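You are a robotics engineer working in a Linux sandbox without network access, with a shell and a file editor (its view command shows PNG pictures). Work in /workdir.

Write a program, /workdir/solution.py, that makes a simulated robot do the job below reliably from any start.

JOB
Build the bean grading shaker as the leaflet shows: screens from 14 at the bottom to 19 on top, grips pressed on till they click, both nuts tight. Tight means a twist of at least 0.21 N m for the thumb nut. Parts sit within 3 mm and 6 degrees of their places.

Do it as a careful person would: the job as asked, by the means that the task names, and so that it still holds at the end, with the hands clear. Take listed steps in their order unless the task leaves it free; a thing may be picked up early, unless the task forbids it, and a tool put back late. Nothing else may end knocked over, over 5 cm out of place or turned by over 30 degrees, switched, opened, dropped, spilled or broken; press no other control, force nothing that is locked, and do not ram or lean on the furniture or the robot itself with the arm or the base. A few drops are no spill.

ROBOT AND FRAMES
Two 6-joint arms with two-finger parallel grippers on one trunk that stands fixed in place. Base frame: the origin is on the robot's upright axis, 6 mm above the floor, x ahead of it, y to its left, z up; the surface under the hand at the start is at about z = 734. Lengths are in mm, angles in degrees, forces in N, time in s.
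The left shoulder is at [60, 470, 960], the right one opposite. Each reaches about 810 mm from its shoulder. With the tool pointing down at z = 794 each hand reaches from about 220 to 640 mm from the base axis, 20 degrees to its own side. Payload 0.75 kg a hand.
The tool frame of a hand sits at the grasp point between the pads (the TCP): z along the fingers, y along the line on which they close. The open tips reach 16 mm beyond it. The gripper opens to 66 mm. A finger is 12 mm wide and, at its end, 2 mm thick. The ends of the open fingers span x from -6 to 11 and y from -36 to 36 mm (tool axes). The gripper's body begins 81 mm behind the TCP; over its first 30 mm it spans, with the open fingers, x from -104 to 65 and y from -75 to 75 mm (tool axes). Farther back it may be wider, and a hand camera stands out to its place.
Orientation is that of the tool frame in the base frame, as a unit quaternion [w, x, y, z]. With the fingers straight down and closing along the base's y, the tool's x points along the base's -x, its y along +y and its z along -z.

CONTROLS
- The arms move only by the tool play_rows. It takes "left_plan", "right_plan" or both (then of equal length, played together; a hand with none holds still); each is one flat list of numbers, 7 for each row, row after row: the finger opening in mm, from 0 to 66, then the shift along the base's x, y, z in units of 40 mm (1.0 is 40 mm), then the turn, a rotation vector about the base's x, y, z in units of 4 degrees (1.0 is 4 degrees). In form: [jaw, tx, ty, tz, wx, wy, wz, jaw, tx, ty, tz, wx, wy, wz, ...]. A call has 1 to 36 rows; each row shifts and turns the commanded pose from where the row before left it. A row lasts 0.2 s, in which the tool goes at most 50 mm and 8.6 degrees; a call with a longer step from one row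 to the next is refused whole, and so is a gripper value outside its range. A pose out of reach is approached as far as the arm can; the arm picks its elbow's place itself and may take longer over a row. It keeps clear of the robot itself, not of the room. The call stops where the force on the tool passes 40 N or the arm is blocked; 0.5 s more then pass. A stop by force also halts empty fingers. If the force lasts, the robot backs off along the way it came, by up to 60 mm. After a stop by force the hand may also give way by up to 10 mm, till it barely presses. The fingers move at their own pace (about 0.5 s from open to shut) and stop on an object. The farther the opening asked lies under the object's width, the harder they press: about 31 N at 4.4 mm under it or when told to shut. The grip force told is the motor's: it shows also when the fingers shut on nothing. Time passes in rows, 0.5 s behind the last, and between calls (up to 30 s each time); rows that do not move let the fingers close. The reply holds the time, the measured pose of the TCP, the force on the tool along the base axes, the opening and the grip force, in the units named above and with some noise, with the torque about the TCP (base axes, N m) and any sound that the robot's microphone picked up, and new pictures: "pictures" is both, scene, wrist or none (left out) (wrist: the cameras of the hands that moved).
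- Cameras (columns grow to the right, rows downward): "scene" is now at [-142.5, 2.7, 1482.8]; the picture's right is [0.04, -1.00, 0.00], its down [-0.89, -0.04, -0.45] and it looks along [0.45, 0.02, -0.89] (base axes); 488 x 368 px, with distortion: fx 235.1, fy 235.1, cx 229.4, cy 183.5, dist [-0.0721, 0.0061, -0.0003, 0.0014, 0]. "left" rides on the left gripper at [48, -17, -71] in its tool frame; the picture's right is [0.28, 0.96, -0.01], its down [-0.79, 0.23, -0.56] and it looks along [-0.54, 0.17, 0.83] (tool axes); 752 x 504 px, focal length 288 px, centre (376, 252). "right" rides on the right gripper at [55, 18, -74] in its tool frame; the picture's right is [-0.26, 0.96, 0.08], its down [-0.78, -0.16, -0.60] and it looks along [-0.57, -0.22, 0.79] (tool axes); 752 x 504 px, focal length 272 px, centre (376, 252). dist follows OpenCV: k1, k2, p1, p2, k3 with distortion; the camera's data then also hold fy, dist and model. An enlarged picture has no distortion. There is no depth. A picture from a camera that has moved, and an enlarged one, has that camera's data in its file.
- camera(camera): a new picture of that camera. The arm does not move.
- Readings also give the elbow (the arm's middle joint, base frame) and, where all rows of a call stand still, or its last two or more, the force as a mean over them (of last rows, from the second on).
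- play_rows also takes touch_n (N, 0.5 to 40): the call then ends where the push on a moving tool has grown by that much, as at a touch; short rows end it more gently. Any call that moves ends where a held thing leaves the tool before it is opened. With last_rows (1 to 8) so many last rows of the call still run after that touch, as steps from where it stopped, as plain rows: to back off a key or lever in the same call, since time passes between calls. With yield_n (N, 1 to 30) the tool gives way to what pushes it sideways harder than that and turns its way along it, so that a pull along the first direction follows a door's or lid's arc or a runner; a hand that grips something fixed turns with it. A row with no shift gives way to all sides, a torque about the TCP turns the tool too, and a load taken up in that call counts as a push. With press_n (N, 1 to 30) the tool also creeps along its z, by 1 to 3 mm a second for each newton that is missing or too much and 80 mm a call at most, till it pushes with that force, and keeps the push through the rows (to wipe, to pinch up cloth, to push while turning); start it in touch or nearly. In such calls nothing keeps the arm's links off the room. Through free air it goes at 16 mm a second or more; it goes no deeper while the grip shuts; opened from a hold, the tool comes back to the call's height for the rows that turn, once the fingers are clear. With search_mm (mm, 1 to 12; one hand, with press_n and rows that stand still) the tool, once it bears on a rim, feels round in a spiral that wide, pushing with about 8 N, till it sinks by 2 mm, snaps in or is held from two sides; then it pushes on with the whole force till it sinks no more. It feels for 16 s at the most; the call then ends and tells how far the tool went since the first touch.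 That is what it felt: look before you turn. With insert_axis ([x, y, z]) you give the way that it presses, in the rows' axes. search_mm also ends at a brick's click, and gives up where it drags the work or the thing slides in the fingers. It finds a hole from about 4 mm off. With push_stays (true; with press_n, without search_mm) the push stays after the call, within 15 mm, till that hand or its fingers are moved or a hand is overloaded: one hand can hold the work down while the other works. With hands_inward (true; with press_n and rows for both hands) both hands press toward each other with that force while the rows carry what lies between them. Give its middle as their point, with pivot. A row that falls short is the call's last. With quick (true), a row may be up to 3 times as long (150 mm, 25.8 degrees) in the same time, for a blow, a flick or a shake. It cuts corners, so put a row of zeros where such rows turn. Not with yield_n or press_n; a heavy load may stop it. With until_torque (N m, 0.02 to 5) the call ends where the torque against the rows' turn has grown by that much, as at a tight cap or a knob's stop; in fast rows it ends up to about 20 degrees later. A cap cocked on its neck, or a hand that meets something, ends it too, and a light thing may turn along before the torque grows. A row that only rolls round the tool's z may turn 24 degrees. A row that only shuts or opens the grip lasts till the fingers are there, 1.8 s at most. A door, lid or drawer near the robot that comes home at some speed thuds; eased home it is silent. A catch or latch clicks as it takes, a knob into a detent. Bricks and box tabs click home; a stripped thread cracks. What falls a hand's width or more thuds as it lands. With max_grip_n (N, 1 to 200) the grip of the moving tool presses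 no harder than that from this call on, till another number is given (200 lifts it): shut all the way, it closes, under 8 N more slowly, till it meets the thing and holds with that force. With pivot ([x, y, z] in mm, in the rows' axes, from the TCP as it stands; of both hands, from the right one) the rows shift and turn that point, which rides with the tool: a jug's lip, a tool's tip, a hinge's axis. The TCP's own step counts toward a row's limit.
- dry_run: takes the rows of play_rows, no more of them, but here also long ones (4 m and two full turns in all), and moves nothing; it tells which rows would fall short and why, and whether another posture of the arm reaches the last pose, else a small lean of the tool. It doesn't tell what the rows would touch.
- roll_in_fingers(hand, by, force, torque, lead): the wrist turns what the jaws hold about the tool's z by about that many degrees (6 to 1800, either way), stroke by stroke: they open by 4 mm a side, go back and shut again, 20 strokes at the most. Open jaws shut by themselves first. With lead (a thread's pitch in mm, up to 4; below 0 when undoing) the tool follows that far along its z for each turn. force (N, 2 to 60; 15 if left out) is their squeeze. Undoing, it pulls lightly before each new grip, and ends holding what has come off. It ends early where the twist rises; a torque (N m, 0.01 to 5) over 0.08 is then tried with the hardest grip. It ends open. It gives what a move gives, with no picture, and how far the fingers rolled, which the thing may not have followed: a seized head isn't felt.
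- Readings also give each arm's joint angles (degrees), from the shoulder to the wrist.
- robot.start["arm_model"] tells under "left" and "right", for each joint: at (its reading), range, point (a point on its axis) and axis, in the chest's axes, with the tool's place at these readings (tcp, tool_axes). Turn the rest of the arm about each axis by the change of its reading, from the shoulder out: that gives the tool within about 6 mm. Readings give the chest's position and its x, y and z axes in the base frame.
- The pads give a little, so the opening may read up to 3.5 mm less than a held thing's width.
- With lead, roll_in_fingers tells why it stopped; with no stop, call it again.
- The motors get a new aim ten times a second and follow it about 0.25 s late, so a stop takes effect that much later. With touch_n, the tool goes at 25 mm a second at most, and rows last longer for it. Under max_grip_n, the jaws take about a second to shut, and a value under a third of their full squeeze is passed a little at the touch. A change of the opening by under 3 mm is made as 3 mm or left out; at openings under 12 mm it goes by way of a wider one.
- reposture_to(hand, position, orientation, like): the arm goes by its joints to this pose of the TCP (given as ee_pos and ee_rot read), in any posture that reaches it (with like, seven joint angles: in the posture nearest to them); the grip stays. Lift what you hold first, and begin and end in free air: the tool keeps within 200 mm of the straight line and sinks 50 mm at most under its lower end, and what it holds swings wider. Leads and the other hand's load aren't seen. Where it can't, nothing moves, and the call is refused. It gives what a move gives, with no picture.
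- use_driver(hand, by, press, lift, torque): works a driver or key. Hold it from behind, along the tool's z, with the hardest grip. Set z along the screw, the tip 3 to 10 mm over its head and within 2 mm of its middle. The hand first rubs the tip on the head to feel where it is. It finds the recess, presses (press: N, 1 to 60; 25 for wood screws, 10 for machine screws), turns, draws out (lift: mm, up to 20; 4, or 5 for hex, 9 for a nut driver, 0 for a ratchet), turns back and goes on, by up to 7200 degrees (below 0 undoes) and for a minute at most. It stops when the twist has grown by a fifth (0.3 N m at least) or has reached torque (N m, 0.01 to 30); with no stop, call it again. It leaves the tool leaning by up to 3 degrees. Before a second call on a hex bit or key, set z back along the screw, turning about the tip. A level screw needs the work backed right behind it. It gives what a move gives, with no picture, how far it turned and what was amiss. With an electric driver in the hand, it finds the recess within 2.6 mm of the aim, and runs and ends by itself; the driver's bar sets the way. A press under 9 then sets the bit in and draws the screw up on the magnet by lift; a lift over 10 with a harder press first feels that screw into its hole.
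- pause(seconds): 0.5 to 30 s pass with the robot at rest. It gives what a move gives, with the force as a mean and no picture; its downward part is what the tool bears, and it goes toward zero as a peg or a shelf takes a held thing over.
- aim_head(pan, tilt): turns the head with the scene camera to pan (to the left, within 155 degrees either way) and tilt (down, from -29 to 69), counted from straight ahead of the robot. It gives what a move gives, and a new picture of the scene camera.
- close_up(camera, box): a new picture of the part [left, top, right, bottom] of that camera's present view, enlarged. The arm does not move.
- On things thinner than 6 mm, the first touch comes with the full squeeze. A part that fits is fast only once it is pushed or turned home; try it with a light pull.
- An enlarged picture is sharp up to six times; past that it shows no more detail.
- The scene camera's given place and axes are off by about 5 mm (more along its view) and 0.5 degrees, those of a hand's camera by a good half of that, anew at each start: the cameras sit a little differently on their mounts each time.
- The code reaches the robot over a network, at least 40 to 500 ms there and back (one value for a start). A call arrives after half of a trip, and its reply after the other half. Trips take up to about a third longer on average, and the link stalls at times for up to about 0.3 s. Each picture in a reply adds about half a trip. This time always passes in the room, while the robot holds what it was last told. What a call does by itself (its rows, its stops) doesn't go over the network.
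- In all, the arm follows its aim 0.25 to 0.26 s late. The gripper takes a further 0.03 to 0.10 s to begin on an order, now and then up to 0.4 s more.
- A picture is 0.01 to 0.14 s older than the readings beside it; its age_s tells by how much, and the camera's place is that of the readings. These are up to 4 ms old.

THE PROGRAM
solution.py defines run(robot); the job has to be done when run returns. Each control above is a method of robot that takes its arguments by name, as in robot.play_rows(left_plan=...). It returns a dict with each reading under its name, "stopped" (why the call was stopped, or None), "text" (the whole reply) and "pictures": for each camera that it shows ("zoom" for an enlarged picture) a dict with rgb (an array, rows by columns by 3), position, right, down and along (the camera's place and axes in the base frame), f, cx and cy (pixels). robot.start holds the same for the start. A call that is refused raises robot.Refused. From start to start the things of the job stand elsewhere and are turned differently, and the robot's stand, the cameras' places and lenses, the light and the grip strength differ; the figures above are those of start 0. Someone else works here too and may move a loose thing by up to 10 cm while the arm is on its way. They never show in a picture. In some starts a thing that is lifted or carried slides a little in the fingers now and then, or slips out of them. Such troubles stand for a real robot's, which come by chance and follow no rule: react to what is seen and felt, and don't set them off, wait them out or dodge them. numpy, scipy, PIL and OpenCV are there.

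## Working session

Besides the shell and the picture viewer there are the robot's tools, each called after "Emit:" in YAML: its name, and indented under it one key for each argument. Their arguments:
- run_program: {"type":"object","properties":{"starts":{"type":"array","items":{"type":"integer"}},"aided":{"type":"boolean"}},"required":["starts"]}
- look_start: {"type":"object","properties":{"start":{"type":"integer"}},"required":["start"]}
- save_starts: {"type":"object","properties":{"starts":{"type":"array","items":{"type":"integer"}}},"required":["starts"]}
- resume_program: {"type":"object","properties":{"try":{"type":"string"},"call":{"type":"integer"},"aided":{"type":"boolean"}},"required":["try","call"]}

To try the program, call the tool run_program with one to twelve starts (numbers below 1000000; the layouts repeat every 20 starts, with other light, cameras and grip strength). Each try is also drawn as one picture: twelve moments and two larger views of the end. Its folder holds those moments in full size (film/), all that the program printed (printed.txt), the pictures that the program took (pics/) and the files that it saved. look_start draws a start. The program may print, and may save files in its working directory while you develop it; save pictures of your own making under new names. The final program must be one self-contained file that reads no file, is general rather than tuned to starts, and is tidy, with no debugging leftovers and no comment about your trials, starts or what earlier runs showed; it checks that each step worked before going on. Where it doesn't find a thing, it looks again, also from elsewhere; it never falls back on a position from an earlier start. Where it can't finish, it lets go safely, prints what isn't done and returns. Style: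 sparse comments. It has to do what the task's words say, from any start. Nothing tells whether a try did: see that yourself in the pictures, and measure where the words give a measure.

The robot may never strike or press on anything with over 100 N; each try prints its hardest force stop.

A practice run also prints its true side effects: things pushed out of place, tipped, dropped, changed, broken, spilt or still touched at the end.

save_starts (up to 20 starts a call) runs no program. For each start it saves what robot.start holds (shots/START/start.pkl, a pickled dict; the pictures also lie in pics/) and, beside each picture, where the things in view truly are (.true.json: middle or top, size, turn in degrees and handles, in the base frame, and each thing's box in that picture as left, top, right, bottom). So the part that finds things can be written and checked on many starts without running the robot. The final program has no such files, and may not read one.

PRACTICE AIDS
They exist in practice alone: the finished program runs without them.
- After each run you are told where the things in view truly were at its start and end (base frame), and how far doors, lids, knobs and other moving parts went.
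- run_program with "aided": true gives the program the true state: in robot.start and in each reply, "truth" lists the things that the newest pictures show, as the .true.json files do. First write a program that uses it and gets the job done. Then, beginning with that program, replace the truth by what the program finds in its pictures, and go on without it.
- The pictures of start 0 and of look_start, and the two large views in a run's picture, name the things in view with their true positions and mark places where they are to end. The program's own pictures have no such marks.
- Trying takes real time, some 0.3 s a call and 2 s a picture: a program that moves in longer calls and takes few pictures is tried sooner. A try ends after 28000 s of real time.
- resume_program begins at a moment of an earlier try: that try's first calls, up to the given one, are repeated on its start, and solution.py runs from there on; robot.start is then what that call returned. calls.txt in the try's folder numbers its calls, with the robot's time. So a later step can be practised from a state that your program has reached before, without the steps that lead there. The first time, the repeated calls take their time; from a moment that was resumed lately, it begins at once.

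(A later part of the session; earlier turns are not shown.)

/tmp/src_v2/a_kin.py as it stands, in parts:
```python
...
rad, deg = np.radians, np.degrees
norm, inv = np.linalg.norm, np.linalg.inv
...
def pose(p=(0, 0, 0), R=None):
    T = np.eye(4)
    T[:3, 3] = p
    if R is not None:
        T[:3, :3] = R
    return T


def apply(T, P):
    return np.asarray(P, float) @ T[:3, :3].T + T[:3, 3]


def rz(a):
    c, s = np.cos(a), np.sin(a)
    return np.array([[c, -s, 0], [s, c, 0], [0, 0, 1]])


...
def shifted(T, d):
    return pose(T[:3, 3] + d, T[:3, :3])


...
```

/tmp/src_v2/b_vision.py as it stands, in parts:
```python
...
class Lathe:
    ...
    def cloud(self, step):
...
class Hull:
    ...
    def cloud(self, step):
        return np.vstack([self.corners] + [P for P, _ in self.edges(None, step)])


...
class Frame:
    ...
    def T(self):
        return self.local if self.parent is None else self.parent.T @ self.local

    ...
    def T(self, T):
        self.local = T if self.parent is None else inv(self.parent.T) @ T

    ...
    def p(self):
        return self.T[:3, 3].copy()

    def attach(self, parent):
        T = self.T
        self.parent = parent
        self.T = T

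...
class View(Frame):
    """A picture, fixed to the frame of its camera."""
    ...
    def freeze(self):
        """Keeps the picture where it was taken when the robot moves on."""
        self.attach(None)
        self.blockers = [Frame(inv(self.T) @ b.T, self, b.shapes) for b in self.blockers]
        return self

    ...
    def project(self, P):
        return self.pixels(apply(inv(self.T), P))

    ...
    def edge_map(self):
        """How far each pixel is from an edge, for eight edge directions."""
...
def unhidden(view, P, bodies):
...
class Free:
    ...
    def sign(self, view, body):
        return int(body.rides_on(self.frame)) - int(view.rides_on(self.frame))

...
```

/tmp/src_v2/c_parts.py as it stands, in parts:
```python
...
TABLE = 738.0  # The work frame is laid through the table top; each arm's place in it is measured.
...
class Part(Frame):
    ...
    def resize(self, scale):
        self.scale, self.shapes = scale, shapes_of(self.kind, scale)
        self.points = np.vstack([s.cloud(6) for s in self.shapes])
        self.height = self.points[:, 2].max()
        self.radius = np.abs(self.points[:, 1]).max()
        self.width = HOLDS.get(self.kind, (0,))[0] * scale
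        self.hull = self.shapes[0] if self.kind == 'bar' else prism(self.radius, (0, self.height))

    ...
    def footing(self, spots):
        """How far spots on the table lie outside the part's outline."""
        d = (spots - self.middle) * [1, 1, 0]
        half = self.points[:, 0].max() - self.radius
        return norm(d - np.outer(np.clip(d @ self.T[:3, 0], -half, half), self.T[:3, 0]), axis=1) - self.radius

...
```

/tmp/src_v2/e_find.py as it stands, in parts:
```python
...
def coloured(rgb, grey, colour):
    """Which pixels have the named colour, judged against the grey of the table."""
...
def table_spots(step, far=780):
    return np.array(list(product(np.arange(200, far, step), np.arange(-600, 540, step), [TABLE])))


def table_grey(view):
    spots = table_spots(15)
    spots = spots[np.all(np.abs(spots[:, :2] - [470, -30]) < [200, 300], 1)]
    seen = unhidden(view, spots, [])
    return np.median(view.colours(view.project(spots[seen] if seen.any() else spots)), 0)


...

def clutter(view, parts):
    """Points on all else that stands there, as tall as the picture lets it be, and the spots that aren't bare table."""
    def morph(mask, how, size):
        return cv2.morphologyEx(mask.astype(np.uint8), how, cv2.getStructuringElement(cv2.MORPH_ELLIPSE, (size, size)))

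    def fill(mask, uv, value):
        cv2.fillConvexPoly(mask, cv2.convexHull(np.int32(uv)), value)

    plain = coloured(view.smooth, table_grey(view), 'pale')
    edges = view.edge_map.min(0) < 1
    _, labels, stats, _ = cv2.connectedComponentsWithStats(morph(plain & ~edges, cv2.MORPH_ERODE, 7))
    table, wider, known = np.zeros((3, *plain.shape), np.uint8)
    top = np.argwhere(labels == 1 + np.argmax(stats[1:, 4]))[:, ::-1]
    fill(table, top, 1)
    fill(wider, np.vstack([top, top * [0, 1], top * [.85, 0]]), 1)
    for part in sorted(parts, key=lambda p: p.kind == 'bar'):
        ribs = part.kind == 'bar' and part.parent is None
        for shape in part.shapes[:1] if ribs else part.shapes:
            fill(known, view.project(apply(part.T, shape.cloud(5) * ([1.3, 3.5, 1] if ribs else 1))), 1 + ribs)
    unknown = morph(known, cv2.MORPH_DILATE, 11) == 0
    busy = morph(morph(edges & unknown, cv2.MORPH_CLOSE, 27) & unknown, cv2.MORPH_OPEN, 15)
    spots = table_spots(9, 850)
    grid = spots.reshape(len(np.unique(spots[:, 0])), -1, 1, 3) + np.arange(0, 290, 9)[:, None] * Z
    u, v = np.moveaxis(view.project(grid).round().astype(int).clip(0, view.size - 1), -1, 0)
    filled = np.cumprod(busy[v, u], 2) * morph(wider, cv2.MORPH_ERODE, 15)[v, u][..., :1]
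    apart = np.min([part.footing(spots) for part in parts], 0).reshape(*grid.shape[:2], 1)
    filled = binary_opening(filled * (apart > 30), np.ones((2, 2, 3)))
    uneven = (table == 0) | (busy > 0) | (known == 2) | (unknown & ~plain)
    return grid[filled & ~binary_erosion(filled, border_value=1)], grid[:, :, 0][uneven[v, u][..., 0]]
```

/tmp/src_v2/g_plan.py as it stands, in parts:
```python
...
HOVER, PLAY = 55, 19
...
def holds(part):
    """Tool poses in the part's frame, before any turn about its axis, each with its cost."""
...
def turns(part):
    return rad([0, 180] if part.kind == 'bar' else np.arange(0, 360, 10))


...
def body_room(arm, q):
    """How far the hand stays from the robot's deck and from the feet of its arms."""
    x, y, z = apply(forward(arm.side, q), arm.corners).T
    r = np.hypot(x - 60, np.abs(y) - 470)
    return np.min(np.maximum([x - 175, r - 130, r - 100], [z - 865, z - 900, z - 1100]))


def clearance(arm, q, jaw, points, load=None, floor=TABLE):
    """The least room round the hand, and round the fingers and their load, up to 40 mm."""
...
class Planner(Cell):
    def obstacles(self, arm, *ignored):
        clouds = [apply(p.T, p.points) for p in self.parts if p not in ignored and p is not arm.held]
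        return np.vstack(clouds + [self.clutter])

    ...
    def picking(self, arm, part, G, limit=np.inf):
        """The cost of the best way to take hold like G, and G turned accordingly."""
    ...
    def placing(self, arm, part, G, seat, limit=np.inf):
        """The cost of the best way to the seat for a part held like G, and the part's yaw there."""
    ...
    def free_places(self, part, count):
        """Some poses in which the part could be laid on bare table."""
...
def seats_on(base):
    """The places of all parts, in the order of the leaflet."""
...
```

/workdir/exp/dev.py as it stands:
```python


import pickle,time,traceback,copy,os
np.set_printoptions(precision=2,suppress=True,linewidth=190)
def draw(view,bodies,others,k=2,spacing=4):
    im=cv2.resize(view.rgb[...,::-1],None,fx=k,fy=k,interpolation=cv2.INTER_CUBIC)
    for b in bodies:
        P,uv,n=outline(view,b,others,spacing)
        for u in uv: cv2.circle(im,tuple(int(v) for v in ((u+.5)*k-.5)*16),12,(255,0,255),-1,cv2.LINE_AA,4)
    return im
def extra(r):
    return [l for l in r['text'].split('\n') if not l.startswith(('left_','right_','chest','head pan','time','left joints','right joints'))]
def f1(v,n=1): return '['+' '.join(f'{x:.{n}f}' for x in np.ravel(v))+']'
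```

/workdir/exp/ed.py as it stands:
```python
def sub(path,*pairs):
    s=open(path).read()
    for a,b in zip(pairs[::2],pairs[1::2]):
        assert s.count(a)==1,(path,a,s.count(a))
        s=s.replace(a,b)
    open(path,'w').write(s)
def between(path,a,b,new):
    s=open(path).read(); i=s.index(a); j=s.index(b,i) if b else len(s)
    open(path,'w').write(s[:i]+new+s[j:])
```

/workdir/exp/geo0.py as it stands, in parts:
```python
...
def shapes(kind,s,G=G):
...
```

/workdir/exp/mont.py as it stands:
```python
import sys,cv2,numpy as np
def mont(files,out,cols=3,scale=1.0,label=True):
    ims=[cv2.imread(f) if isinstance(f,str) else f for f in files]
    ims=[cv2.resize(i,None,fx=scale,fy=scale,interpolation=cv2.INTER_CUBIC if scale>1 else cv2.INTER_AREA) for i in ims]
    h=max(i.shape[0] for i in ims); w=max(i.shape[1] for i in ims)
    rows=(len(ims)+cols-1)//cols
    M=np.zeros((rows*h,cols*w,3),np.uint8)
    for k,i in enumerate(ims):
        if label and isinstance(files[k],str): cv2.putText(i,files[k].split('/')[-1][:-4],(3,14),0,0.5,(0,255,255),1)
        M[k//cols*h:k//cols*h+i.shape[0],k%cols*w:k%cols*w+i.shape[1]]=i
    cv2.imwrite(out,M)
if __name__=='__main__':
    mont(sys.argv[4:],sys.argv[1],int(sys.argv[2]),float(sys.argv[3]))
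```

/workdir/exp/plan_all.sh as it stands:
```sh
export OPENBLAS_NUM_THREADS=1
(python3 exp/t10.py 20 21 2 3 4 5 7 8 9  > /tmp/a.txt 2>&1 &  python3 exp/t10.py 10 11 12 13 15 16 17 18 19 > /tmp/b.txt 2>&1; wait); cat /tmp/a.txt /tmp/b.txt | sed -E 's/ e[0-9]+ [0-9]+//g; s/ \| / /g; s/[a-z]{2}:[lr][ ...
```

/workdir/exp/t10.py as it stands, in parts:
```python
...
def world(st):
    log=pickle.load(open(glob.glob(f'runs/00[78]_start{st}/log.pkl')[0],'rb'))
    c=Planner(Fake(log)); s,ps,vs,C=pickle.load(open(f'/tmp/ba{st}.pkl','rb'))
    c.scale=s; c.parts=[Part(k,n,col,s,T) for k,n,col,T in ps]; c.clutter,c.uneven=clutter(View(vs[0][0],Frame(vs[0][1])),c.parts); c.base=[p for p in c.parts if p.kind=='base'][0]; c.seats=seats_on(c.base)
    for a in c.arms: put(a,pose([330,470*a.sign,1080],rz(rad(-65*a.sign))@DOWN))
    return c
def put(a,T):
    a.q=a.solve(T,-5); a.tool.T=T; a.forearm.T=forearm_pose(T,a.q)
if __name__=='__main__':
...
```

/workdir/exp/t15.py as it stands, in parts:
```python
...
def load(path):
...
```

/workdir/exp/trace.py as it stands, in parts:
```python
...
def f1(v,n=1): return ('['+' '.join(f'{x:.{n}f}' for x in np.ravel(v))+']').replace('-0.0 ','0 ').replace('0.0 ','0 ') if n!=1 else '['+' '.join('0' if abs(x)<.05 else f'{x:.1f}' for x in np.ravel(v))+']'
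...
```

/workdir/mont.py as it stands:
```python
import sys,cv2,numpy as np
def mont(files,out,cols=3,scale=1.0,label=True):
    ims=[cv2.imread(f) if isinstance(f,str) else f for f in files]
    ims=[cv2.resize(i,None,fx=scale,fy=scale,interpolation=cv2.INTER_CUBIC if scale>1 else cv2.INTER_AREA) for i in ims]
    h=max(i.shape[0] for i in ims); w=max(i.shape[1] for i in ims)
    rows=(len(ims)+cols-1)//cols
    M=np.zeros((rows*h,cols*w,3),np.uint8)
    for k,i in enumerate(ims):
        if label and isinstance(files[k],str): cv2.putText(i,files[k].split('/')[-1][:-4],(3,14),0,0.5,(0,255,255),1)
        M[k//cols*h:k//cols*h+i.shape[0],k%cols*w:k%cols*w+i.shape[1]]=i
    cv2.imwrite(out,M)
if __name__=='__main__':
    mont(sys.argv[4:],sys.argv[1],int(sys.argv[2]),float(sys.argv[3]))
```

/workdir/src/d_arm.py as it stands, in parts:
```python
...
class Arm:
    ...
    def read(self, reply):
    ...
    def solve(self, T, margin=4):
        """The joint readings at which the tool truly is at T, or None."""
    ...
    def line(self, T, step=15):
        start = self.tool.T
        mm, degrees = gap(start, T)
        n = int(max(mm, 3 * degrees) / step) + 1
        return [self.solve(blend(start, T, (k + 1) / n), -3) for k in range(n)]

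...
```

```bash
cd /workdir && time sh exp/plan_all.sh; cat exp/off.py | head -20; ls /tmp/ba*.pkl | wc -l
```

```text
20 gr:l+52 5.4 [inf r>471,-464] . . sc:l+52 5.7 . sc:r-40 4.6 . sc:l+52 4.4 . . ba:r-40 4.8 . . nu:l+48 4.1 . 15s 5s 6386
21 . [inf r>362,-368] . . . . . . . . . . . . . . 10s 3s 3380
2 [8 l>316,372] . [inf r>306,-161] . . . . . . . . . . . . . . 13s 5s 5878
3 [9 l>544,497] . . . . . . . . . . . . . . . 10s 5s 5772
4 . . . sc:l+52 5.7 . . . sc:l+56 5.9 . . . . . nu:l+48 4.4 . 16s 5s 6559
5 . . . . . . . . . . . . . . . 9s 4s 2215
7 . [8 r>340,-282] . . . . . . . . . . . . . . 10s 3s 4784
8 . gri:NONE . . . . . . . . . . . . . 10s 3s 1490
9 . [inf r>429,-381] . . sc:l-48 4.2 . sc:l+56 4.1 . sc:l+56 4.2 . . . . . . . 10s 3s 4386
10 . gri:NONE . . . . . . . . [7 r>410,-194] . . . . . 13s 3s 5087
11 . [inf r>323,-482] . . [8 l>340,16] . . sc:r+64 7.6X . [6 l>382,86] . . . . bu:l+48 6.8 . [5 l>326,156] . . 28s 4s 5755
12 gri:NONE gr:r+60 4.7 . [6 l>354,156] . . [7 l>340,156] . . [6 l>424,128] . . . ba:l+52 5.3 buf:NONE . . . 24s 3s 3722
13 . . . . . . . . . . . . . . . 8s 4s 3316
15 . gri:NONE . . . . sc:l-48 5.8 . . . ba:l-44 5.3 . . . . 15s 5s 6030
16 . . . . . . . . . . [7 l>382,240] . . . . . 11s 4s 6230
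17 gri:NONE . . [5 l>368,86] . . sc:l+56 4.9 . sc:l+56 4.1 . . . . . . . 17s 4s 5857
18 [inf l>399,320] . gr:r+52 4.8 . . . . . . . . ba:l+52 4.6 . . . . 10s 3s 4070
19 [inf l>436,326] . [inf r>446,-313] . . . . sc:l+48 4.7 . . . . ba:l+52 6.2 . . . . 14s 4s 5638
import glob,sys
for f in sorted(glob.glob('src/*.py'))+['exp/dev.py']: exec(compile(open(f).read(),f,'exec'))
from mont import mont
STS=[20,21,2,3,4,5,7,8,9,10,11,12,13,15,16,17,18,19]
def load(st):
    log=pickle.load(open(glob.glob(f'runs/00[78]_start{st}/log.pkl')[0],'rb'))
    head=Frame(camera_pose([r for t,r in log if t=='head'][0]['pictures']['scene']))
    return log,head,stitch([View(r['pictures']['zoom'],head) for t,r in log if t=='tile']),pickle.load(open(f'exp/truth/truth{st}.pkl','rb'))
18
real	2m55.301s
user	5m13.832s
sys	0m0.999s
```

```bash
cd /workdir && mkdir -p exp/ba && cp /tmp/ba*.pkl exp/ba/ && cat > exp/t16.py <<'EOF'
__name__='x'
exec(open('exp/t10.py').read())
ims=[]
for st,k in ((8,1),(10,1),(12,0),(15,1),(17,0),(12,11)):
    c=world(st); seat=c.seats[k]
    s,ps,vs,C=pickle.load(open(f'/tmp/ba{st}.pkl','rb')); v=View(vs[0][0],Frame(vs[0][1]))
    part=min([p for p in c.parts if p.name==seat.name],key=lambda p:p.p[1]*np.sign(seat.local[0,3]))
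    im=v.rgb[...,::-1].copy()
    for u in v.project(c.clutter[c.clutter[:,2]<TABLE+5]): cv2.circle(im,tuple(int(x) for x in u),1,(255,0,255),-1)
    u=v.project(part.middle).astype(int); cv2.circle(im,tuple(u.tolist()),4,(0,0,255),-1)
    im=cv2.copyMakeBorder(im,300,300,300,300,0); ims.append(im[u[1]+90:u[1]+490,u[0]+50:u[0]+550])
    print(st,part.name,f1(part.middle,0),'axis',f1(part.T[:3,2]),'base',f1(c.base.p,0))
    rows=[]
    for a in c.arms:
        pts=c.obstacles(a,part)
        for cost,G in holds(part):
            level=np.arctan2(part.T[2,1],part.T[2,0])+np.arctan2(G[0,1],G[1,1])
            for H in ([pose(R=rz(level+x))@G for x in (0,np.pi)] if k<2 else [pose(R=rz(x))@G for x in turns(part)]):
                qs=[a.solve(shifted(part.T@H,d*Z)) for d in (0,HOVER)]
                if any(q is None for q in qs): continue
                cl=[clearance(a,q,part.width+PLAY,pts) for q in qs]
                rows.append((max(map(awkward,qs)),a.side[0],deg(np.arccos(-G[2,2]))*np.sign(-G[2,0]),f1(cl,0),f'{body_room(a,qs[0]):.0f}',f1(clearance(a,qs[0],part.width+9,pts),0)))
    for r in sorted(rows)[:7]: print('   %.1f %s %+.0f'%r[:3],*r[3:])
cv2.imwrite('/tmp/a.jpg',np.vstack([np.hstack(ims[:3]),np.hstack(ims[3:])]))
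EOF
OPENBLAS_NUM_THREADS=1 python3 exp/t16.py
```

```text
8 grip [407 -351 753] axis [-0.9 -0.3 0.1] base [458 9 738]
   0.0 r -128 [10 27 37 40] 211 [10 30]
   0.0 r -120 [22 33 40 40] 209 [22 34]
   0.0 r -112 [29 33 40 40] 194 [29 38]
   0.0 r -104 [40 33 40 40] 180 [40 38]
   0.0 r -96 [40 33 40 40] 165 [40 38]
   0.0 r -88 [40 33 40 40] 152 [40 37]
   0.2 r -80 [40 32 40 40] 140 [40 37]
10 grip [278 -269 753] axis [0.3 1.0 0.1] base [430 36 738]
   0.0 r +32 [-23 0 16 26] 49 [-23 -1]
   0.0 r +40 [-17 0 37 25] 46 [-17 4]
   0.0 r +44 [-6 -1 40 26] 44 [-6 4]
   0.0 r +48 [3 -1 40 25] 43 [3 3]
   0.0 r +52 [13 -2 40 26] 41 [13 3]
   0.0 r +56 [23 -2 40 26] 39 [23 3]
   0.0 r +60 [31 -2 40 26] 37 [31 2]
12 grip [314 274 753] axis [-1.0 -0.3 0.1] base [505 -60 738]
   0.0 l -136 [-12 -10 16 0] 118 [-12 -7]
   0.0 l -128 [-11 -10 23 8] 118 [-11 -6]
   0.0 l -120 [-9 -9 30 11] 118 [-9 -5]
   0.0 l -112 [-3 -4 38 11] 105 [-3 -2]
   0.0 l -104 [5 -4 39 10] 89 [5 1]
   0.0 l -96 [3 -4 33 7] 75 [3 1]
   0.0 l +96 [-3 -4 33 5] 33 [-3 1]
15 grip [350 -239 753] axis [0.9 0.4 0.1] base [433 86 738]
   0.0 r +44 [0 -5 40 25] 175 [0 -0]
   0.0 r +48 [7 -5 40 26] 169 [7 -0]
   0.0 r +52 [14 -4 40 25] 161 [14 0]
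   0.0 r +56 [22 -4 40 26] 154 [22 0]
   0.0 r +60 [31 -4 40 25] 146 [31 1]
   0.0 r +64 [40 -4 40 26] 139 [40 1]
   0.0 r +72 [40 -3 40 27] 124 [40 1]
17 grip [274 276 753] axis [1.0 -0.1 0.1] base [430 -103 738]
   0.0 l +32 [-20 8 10 16] 101 [-20 7]
   0.0 l +40 [-15 13 16 14] 100 [-15 13]
   0.0 l +44 [-6 12 13 13] 100 [-6 16]
   0.0 l +48 [-6 12 11 13] 100 [-6 17]
   0.0 l +52 [-6 11 9 13] 98 [-6 16]
   0.0 l +56 [-6 11 8 12] 90 [-6 16]
   0.0 l +60 [-7 11 2 12] 82 [-7 16]
12 buffer [597 -20 745] axis [0.0 0.0 1.0] base [505 -60 738]
   2.4 r +56 [-8 -1 -7 8] 204 [-8 -2]
   2.4 r +56 [-23 -7 -23 33] 280 [-23 -6]
   2.4 r -56 [-23 -5 -10 8] 201 [-23 -5]
   2.5 r -56 [-22 -9 -20 33] 279 [-22 -9]
   2.5 r +52 [-6 2 -5 9] 211 [-6 1]
   2.5 r +52 [-28 -4 -27 35] 284 [-28 -4]
   2.6 r -48 [-14 2 -5 9] 216 [-14 1]
```

View /tmp/a.jpg

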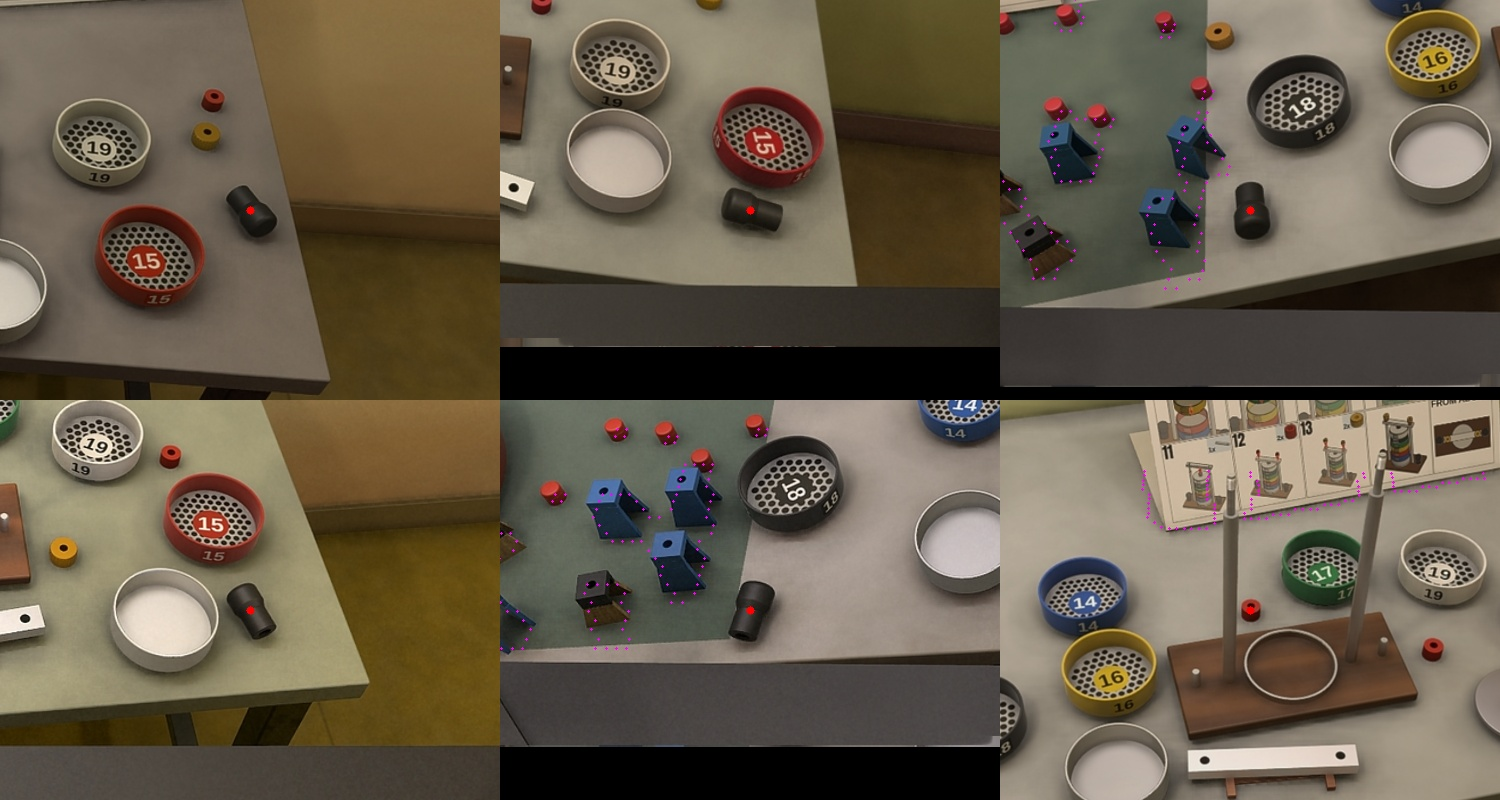

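```bash
cd /workdir && cat > exp/t17.py <<'EOF'
__name__='x'
exec(open('exp/t10.py').read())
def ln(G): return f'{deg(np.arccos(-G[2,2]))*np.sign(-G[2,0]):+.0f}'
ims=[]
for st,k in ((8,1),(17,0),(12,0),(10,1)):
    c=world(st); seat=c.seats[k]
    s,ps,vs,C=pickle.load(open(f'/tmp/ba{st}.pkl','rb')); v=View(vs[0][0],Frame(vs[0][1])); im=v.rgb[...,::-1].copy()
    part=min([p for p in c.parts if p.name==seat.name],key=lambda p:p.p[1]*np.sign(seat.local[0,3]))
    firsts=[(c.picking(a,part,G),a) for (_,G),a in product(holds(part),c.arms)]
    print(st,'firsts',[f'{a.side[0]}{ln(G)}:{x:.1f}' for (x,G),a in firsts if G is not None])
    lasts=[(c.placing(a,part,G,seat)[0],a,G) for (_,G),a in product(holds(part),c.arms)]; lasts=[l for l in lasts if l[0]<30]
    print('  lasts',[f'{a.side[0]}{ln(G)}:{x:.1f}' for x,a,G in lasts])
    pl=c.free_places(part,2000); good=[]
    for part.T in pl:
        r=min([(x+c.picking(a,part,G)[0],a.side[0]+ln(G)) for x,a,G in lasts])
        u,w=v.project(apply(part.T,[[0,0,24],[0,0,34]])).astype(int).tolist()
        col=(0,255,0) if r[0]<8 else (0,255,255) if r[0]<30 else (0,0,255)
        cv2.circle(im,tuple(u),2,col,-1); cv2.line(im,tuple(u),tuple(w),col)
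        if r[0]<30: good.append(r)
    print('  places',len(pl),len(good),[f'{b}:{a:.1f}' for a,b in sorted(good)[:8]])
    ims.append(cv2.resize(im,(900,450),interpolation=cv2.INTER_AREA))
cv2.imwrite('/tmp/a.jpg',np.vstack([np.hstack(ims[:2]),np.hstack(ims[2:])]))
EOF
OPENBLAS_NUM_THREADS=1 python3 exp/t17.py
```

```text
8 firsts ['r-72:1.7', 'r-80:0.2', 'r-88:0.0', 'r-96:0.0', 'r-104:0.0', 'r-112:0.0', 'r-120:0.2', 'r-128:3.1']
  lasts ['r-32:2.6', 'r-40:0.0', 'r+40:2.7', 'r-24:2.2', 'r-44:0.8', 'r+44:0.1', 'r-48:4.3', 'r+48:0.0', 'r+52:0.3', 'r+56:1.0', 'r+60:1.9', 'r+64:3.0', 'r+72:5.4']
  places 269 0 []
17 firsts []
  lasts ['l-32:1.6', 'l-40:0.0', 'r-40:7.9', 'l+40:2.7', 'l-24:2.0', 'l-44:0.4', 'r-44:7.6', 'l+44:0.2', 'r+44:8.4', 'l-48:1.1', 'r-48:8.2', 'l+48:0.0', 'r+48:7.2', 'l+52:0.1', 'r+52:6.8', 'l-56:2.8', 'r-56:7.0', 'l+56:0.4', 'r+56:6.7', 'l+60:0.5', 'l+64:0.7', 'l+72:3.6']
  places 489 141 ['l-40:0.0', 'l-40:0.0', 'l-40:0.0', 'l-40:0.0', 'l-40:0.0', 'l-40:0.0', 'l-40:0.0', 'l+48:0.0']
12 firsts []
  lasts ['l-32:1.6', 'l-40:0.1', 'l+40:2.8', 'l-24:1.2', 'l-44:0.6', 'l+44:0.1', 'l-48:2.6', 'l+48:0.7', 'l+52:2.5', 'l+56:5.0', 'l+60:5.3', 'l+64:6.0']
  places 469 94 ['l-40:0.1', 'l-40:0.1', 'l-40:0.1', 'l-40:0.1', 'l-40:0.1', 'l-40:0.1', 'l-40:0.1', 'l-40:0.2']
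10 firsts []
  lasts ['r-32:1.1', 'r-40:0.0', 'r+40:3.0', 'r-24:2.2', 'r-44:0.8', 'r+44:0.2', 'r-48:2.7', 'r+48:0.1', 'r+52:0.5', 'r-56:5.8', 'r+56:1.5', 'r+60:1.8', 'r+64:2.3', 'r+72:2.7']
  places 418 51 ['r-40:0.0', 'r-40:0.0', 'r-40:0.0', 'r-40:0.0', 'r-40:0.0', 'r+48:0.1', 'r-40:0.1', 'r-40:0.3']
```

View /tmp/a.jpg

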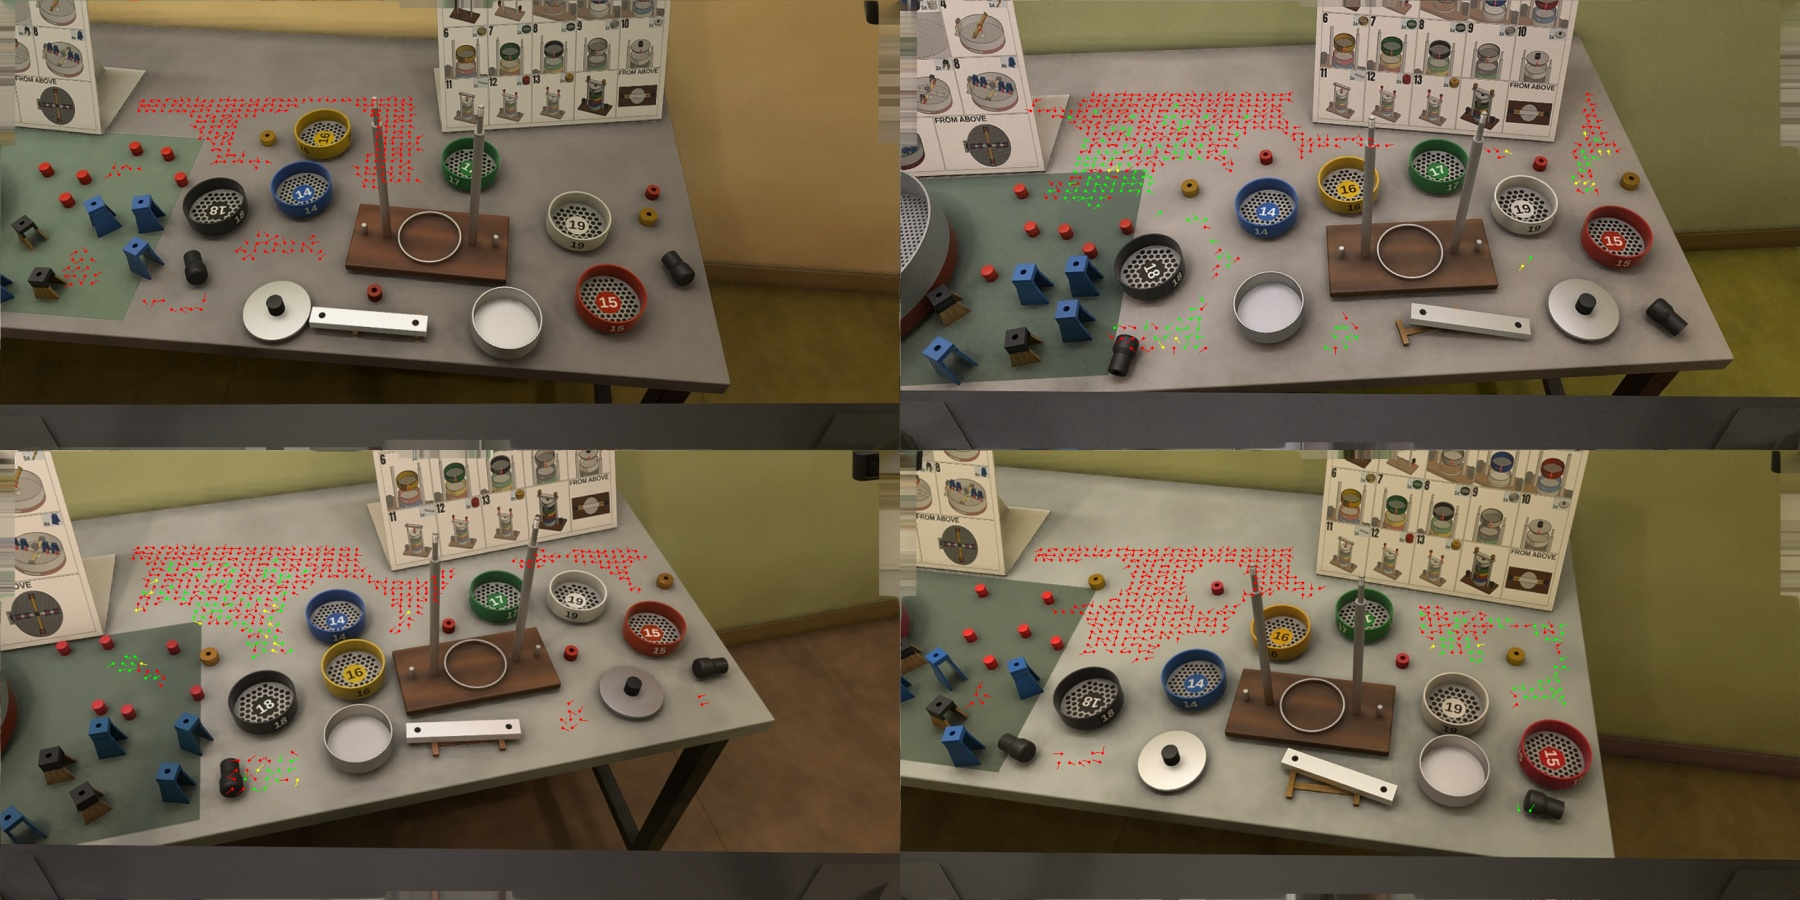

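```bash
cd /workdir && cat > /tmp/p.py <<'EOF'
exec(open('exp/ed.py').read())
between('src/e_find.py','def clutter(',None,'''def clutter(view, parts, side_views=()):
    """Points on all else that stands there, as tall as the pictures let it be, and the spots that aren't bare table."""
    def morph(mask, how, size):
        return cv2.morphologyEx(mask.astype(np.uint8), how, cv2.getStructuringElement(cv2.MORPH_ELLIPSE, (size, size)))

    def fill(mask, uv, value):
        cv2.fillConvexPoly(mask, cv2.convexHull(np.int32(uv)), value)

    spots = table_spots(9, 850)
    grid = spots.reshape(len(np.unique(spots[:, 0])), -1, 1, 3) + np.arange(0, 290, 9)[:, None] * Z
    u, v = np.moveaxis(view.project(grid).round().astype(int).clip(0, view.size - 1), -1, 0)
    apart = np.min([part.footing(spots) for part in parts], 0).reshape(*grid.shape[:2], 1)
    plain = coloured(view.smooth, table_grey(view), 'pale')
    edges = view.edge_map.min(0) < 1
    labels = cv2.connectedComponents(morph(plain & ~edges, cv2.MORPH_ERODE, 7))[1]
    beside = np.bincount(labels[v, u][..., :1][np.abs(apart - 14) < 5], minlength=labels.max() + 1)
    top = np.argwhere((beside[labels] > 30) & (labels > 0))[:, ::-1]
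    table, wider, known = np.zeros((3, *plain.shape), np.uint8)
    fill(table, top, 1)
    fill(wider, np.vstack([top, top * [0, 1], top * [.85, 0]]), 1)
    for part in sorted(parts, key=lambda p: p.kind == 'bar'):
        ribs = part.kind == 'bar'
        for shape in part.shapes[:1] if ribs else part.shapes:
            fill(known, view.project(apply(part.T, shape.cloud(5) * ([1.3, 3.5, 1] if ribs else 1))), 1 + ribs)
    unknown = morph(known, cv2.MORPH_DILATE, 11) == 0
    busy = morph(morph(edges & unknown, cv2.MORPH_CLOSE, 27) & unknown, cv2.MORPH_OPEN, 15)
    filled = np.cumprod(busy[v, u], 2) * morph(wider, cv2.MORPH_ERODE, 15)[v, u][..., :1] * (apart > 30) > 0
    for side in side_views:
        tall = filled & (grid[..., 2] > TABLE + 50)
        tall[tall] = unhidden(side, grid[tall], parts)
        column, row = side.project(grid[tall]).round().astype(int).T
        filled[tall] = side.edge_map.min(0)[row, column] * norm(grid[tall] - side.p, axis=1) / side.f < 14
    filled = binary_opening(np.cumprod(filled, 2), np.ones((2, 2, 3)))
    uneven = (table == 0) | (busy > 0) | (known == 2) | (unknown & ~plain)
    return grid[filled & ~binary_erosion(filled, border_value=1)], grid[:, :, 0][uneven[v, u][..., 0]]
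''')
sub('exp/t10.py',"c.clutter,c.uneven=clutter(View(vs[0][0],Frame(vs[0][1])),c.parts); c.base=[p for p in c.parts if p.kind=='base'][0]; c.seats=seats_on(c.base)",
"""c.base=[p for p in c.parts if p.kind=='base'][0]; c.seats=seats_on(c.base)
    c.sides=[]
    for row in vs[1:]:
        pic,T=row[:2]; a=c.arms[int(abs(pic['f']-c.robot.start['pictures']['left']['f'])>.01)]; a.tool.T=T@inv(a.mount); c.sides.append(View(pic,a.camera,[a.tool,*a.fingers]).freeze())
    c.ov=View(vs[0][0],Frame(vs[0][1])); c.head=c.ov.parent; c.clutter,c.uneven=clutter(c.ov,c.parts,c.sides)""","/tmp/ba{st}","exp/ba/ba{st}")
EOF
python3 /tmp/p.py; cat > exp/t18.py <<'EOF'
__name__='x'
exec(open('exp/t10.py').read())
rows=[]
for st in [int(a) for a in sys.argv[1:]]:
    c=world(st); t0=time.time(); ims=[]
    for sides in ((),c.sides):
        cl,un=clutter(c.ov,c.parts,sides); im=np.full((340,580,3),255,np.uint8)
        def px(p): return (int((540-p[1])/2),int((860-p[0])/2))
        for p in un: cv2.circle(im,px(p),1,(190,190,190),-1)
        for p in sorted(cl,key=lambda p:p[2]): cv2.circle(im,px(p),3,cv2.applyColorMap(np.uint8([[min(255,(p[2]-TABLE)*1.275)]]),cv2.COLORMAP_JET)[0,0].tolist(),-1)
        for q in c.parts:
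            for p in apply(q.T,q.points): cv2.circle(im,px(p),0,(0,0,0),-1)
        ims.append(im)
    v=c.sides[0]; im=v.rgb[...,::-1].copy()
    for u in v.project(cl[unhidden(v,cl,[])]): cv2.circle(im,tuple(int(x) for x in u),0,(255,0,255),-1)
    ims.append(cv2.resize(im,(507,340),interpolation=cv2.INTER_AREA)); rows.append(np.hstack(ims)); print(st,len(c.sides),time.time()-t0)
cv2.imwrite('/tmp/a.jpg',np.vstack(rows))
EOF
OPENBLAS_NUM_THREADS=1 python3 exp/t18.py 8 12 17
```

```text
8 8 14.205016374588013
12 8 12.133776426315308
17 8 18.73482847213745
```

View /tmp/a.jpg

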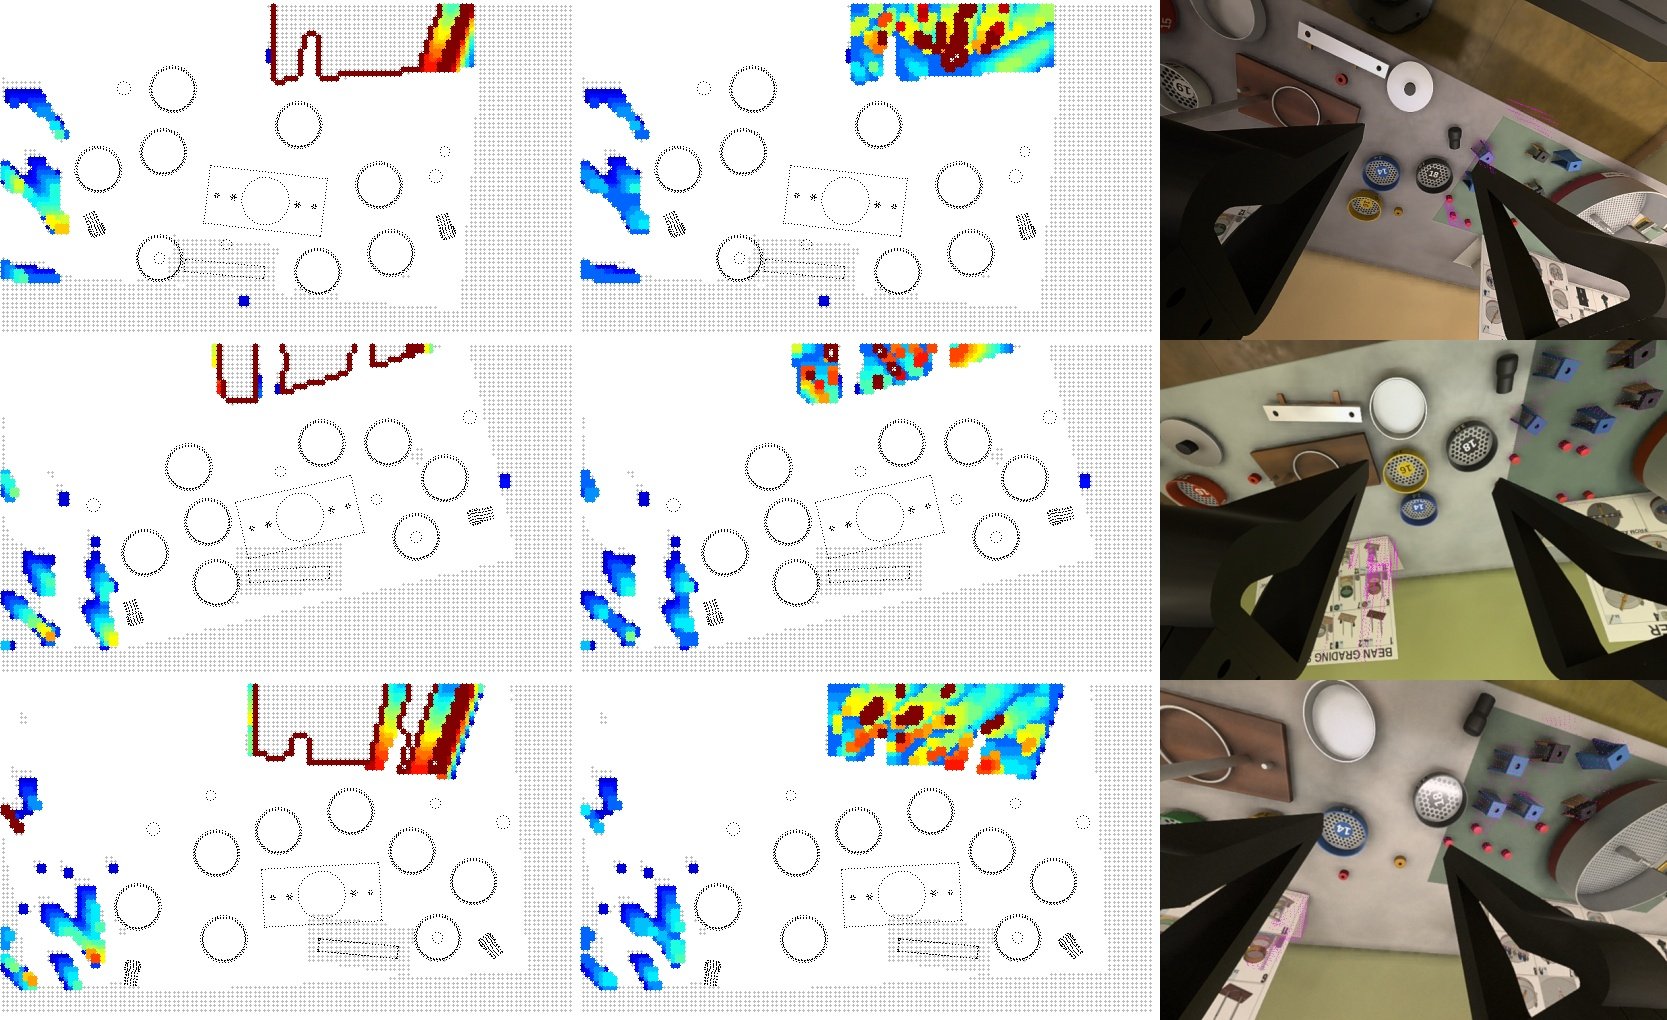

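```bash
cd /workdir && cat > /tmp/p.py <<'EOF'
exec(open('exp/ed.py').read())
sub('src/e_find.py',"tall = filled & (grid[..., 2] > TABLE + 50)","tall = filled & (grid[..., 2] > TABLE + 45) & ~filled[..., -1:]")
EOF
python3 /tmp/p.py; sed -i 's#/tmp/ba#exp/ba/ba#' exp/t16.py exp/t17.py
sed -i 's/for r in sorted(rows)\[:7\]: print/for r in sorted(rows,key=lambda r:r[0]-min(float(x) for x in r[5][1:-1].split()))[:5]: print/; s/((8,1),(10,1)/((10,1)/; s/^cv2.imwrite.*//' exp/t16.py; OPENBLAS_NUM_THREADS=1 python3 exp/t16.py
```

```text
10 grip [278 -269 753] axis [0.3 1.0 0.1] base [430 36 738]
   0.9 r -44 [17 -1 40 24] 43 [17 4]
   1.0 r -40 [17 -0 40 25] 45 [17 4]
   0.0 r +48 [3 -1 40 25] 43 [3 3]
   0.0 r +52 [13 -2 40 26] 41 [13 3]
   0.0 r +56 [23 -2 40 26] 39 [23 3]
12 grip [314 274 753] axis [-1.0 -0.3 0.1] base [505 -60 738]
   0.0 l -48 [21 0 40 17] 9 [21 5]
   0.3 l -56 [29 1 40 17] 22 [29 5]
   0.7 l -64 [27 -1 40 16] 29 [27 3]
   0.1 l -44 [2 1 38 17] 2 [2 5]
   0.0 l -96 [23 -4 40 14] 75 [23 1]
15 grip [350 -239 753] axis [0.9 0.4 0.1] base [433 86 738]
   0.0 r +80 [40 -3 40 29] 111 [40 2]
   0.1 r +88 [40 -3 40 30] 99 [40 2]
   0.5 r -88 [40 -3 40 30] 52 [40 2]
   0.7 r -80 [40 -3 40 29] 70 [40 2]
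   0.0 r +60 [31 -4 40 25] 146 [31 1]
17 grip [274 276 753] axis [1.0 -0.1 0.1] base [430 -103 738]
   2.0 l +96 [10 11 40 23] 19 [10 16]
   0.7 l +88 [8 11 40 22] 31 [8 16]
   0.0 l +64 [7 11 40 22] 74 [7 16]
   0.0 l +72 [7 11 40 22] 58 [7 16]
   0.0 l +80 [7 11 40 22] 44 [7 16]
12 buffer [597 -20 745] axis [0.0 0.0 1.0] base [505 -60 738]
   2.7 r +48 [-4 5 -5 12] 220 [-4 5]
   3.0 r +44 [-5 7 -5 14] 229 [-5 7]
   3.1 r +40 [-5 6 -5 20] 249 [-5 7]
   3.5 r -40 [-5 7 -4 14] 233 [-5 7]
   2.5 r +52 [-6 2 -5 9] 211 [-6 1]
```

```bash
cd /workdir && cat > exp/t19.py <<'EOF'
__name__='x'
exec(open('exp/t10.py').read())
c=world(12)
for seat in c.seats[:11]:
    part=min([p for p in c.parts if p.name==seat.name and p.parent is None],key=lambda p:p.p[1]*np.sign(seat.local[0,3]))
    part.attach(c.base); part.T=seat.T; seat.part=part
seat=c.seats[11]; part=min([p for p in c.parts if p.name==seat.name],key=lambda p:p.p[1]*np.sign(seat.local[0,3]))
rows=[]
for a in c.arms:
    sets=[c.clutter,apply(c.base.T,c.base.points),np.vstack([apply(s.part.T,s.part.points) for s in c.seats[2:10]]),np.vstack([apply(s.part.T,s.part.points) for s in c.seats[:2]+c.seats[10:11]])]
    for cost,G in holds(part):
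        for x in turns(part):
            H=pose(R=rz(x))@G
            qs=[a.solve(shifted(part.T@H,d*Z)) for d in (0,HOVER)]
            if any(q is None for q in qs): continue
            cl=[min(clearance(a,q,part.width+9,p)[0] for q in qs) for p in sets]
            rows.append((-min(cl),max(map(awkward,qs)),a.side[0],deg(np.arccos(-G[2,2]))*np.sign(-G[2,0]),deg(x),f1(cl,0),f1(deg(qs[0]),0)))
for r in sorted(rows)[:10]: print('   %.1f %.1f %s %+.0f %.0f'%r[:5],*r[5:])
EOF
OPENBLAS_NUM_THREADS=1 python3 exp/t19.py
```

```text
   10.6 5.6 l -48 130 [2 -8 -11 -4] [-40 68 47 -24 18 -151]
   11.0 2.7 r +60 70 [-8 -8 -11 -8] [31 67 56 84 33 -105]
   11.4 2.8 r +56 70 [-0 -10 -11 -0] [31 67 54 74 33 -95]
   11.5 5.5 l +52 330 [6 -9 -11 -9] [-46 68 49 46 17 -54]
   12.6 3.1 r +52 70 [7 -13 -11 7] [32 67 51 63 33 -84]
   13.4 5.8 l +48 320 [14 -5 -11 -13] [-43 68 47 7 18 -9]
   14.7 3.8 r +48 70 [14 -15 -11 -6] [32 67 47 52 35 -73]
   16.5 3.2 r +64 60 [-17 -17 -17 -17] [33 64 65 113 26 -128]
   16.5 2.9 r +64 70 [-17 -17 -17 -17] [30 68 57 94 35 -115]
   17.8 2.7 r +60 60 [-8 -18 -13 -9] [33 64 63 100 23 -115]
```

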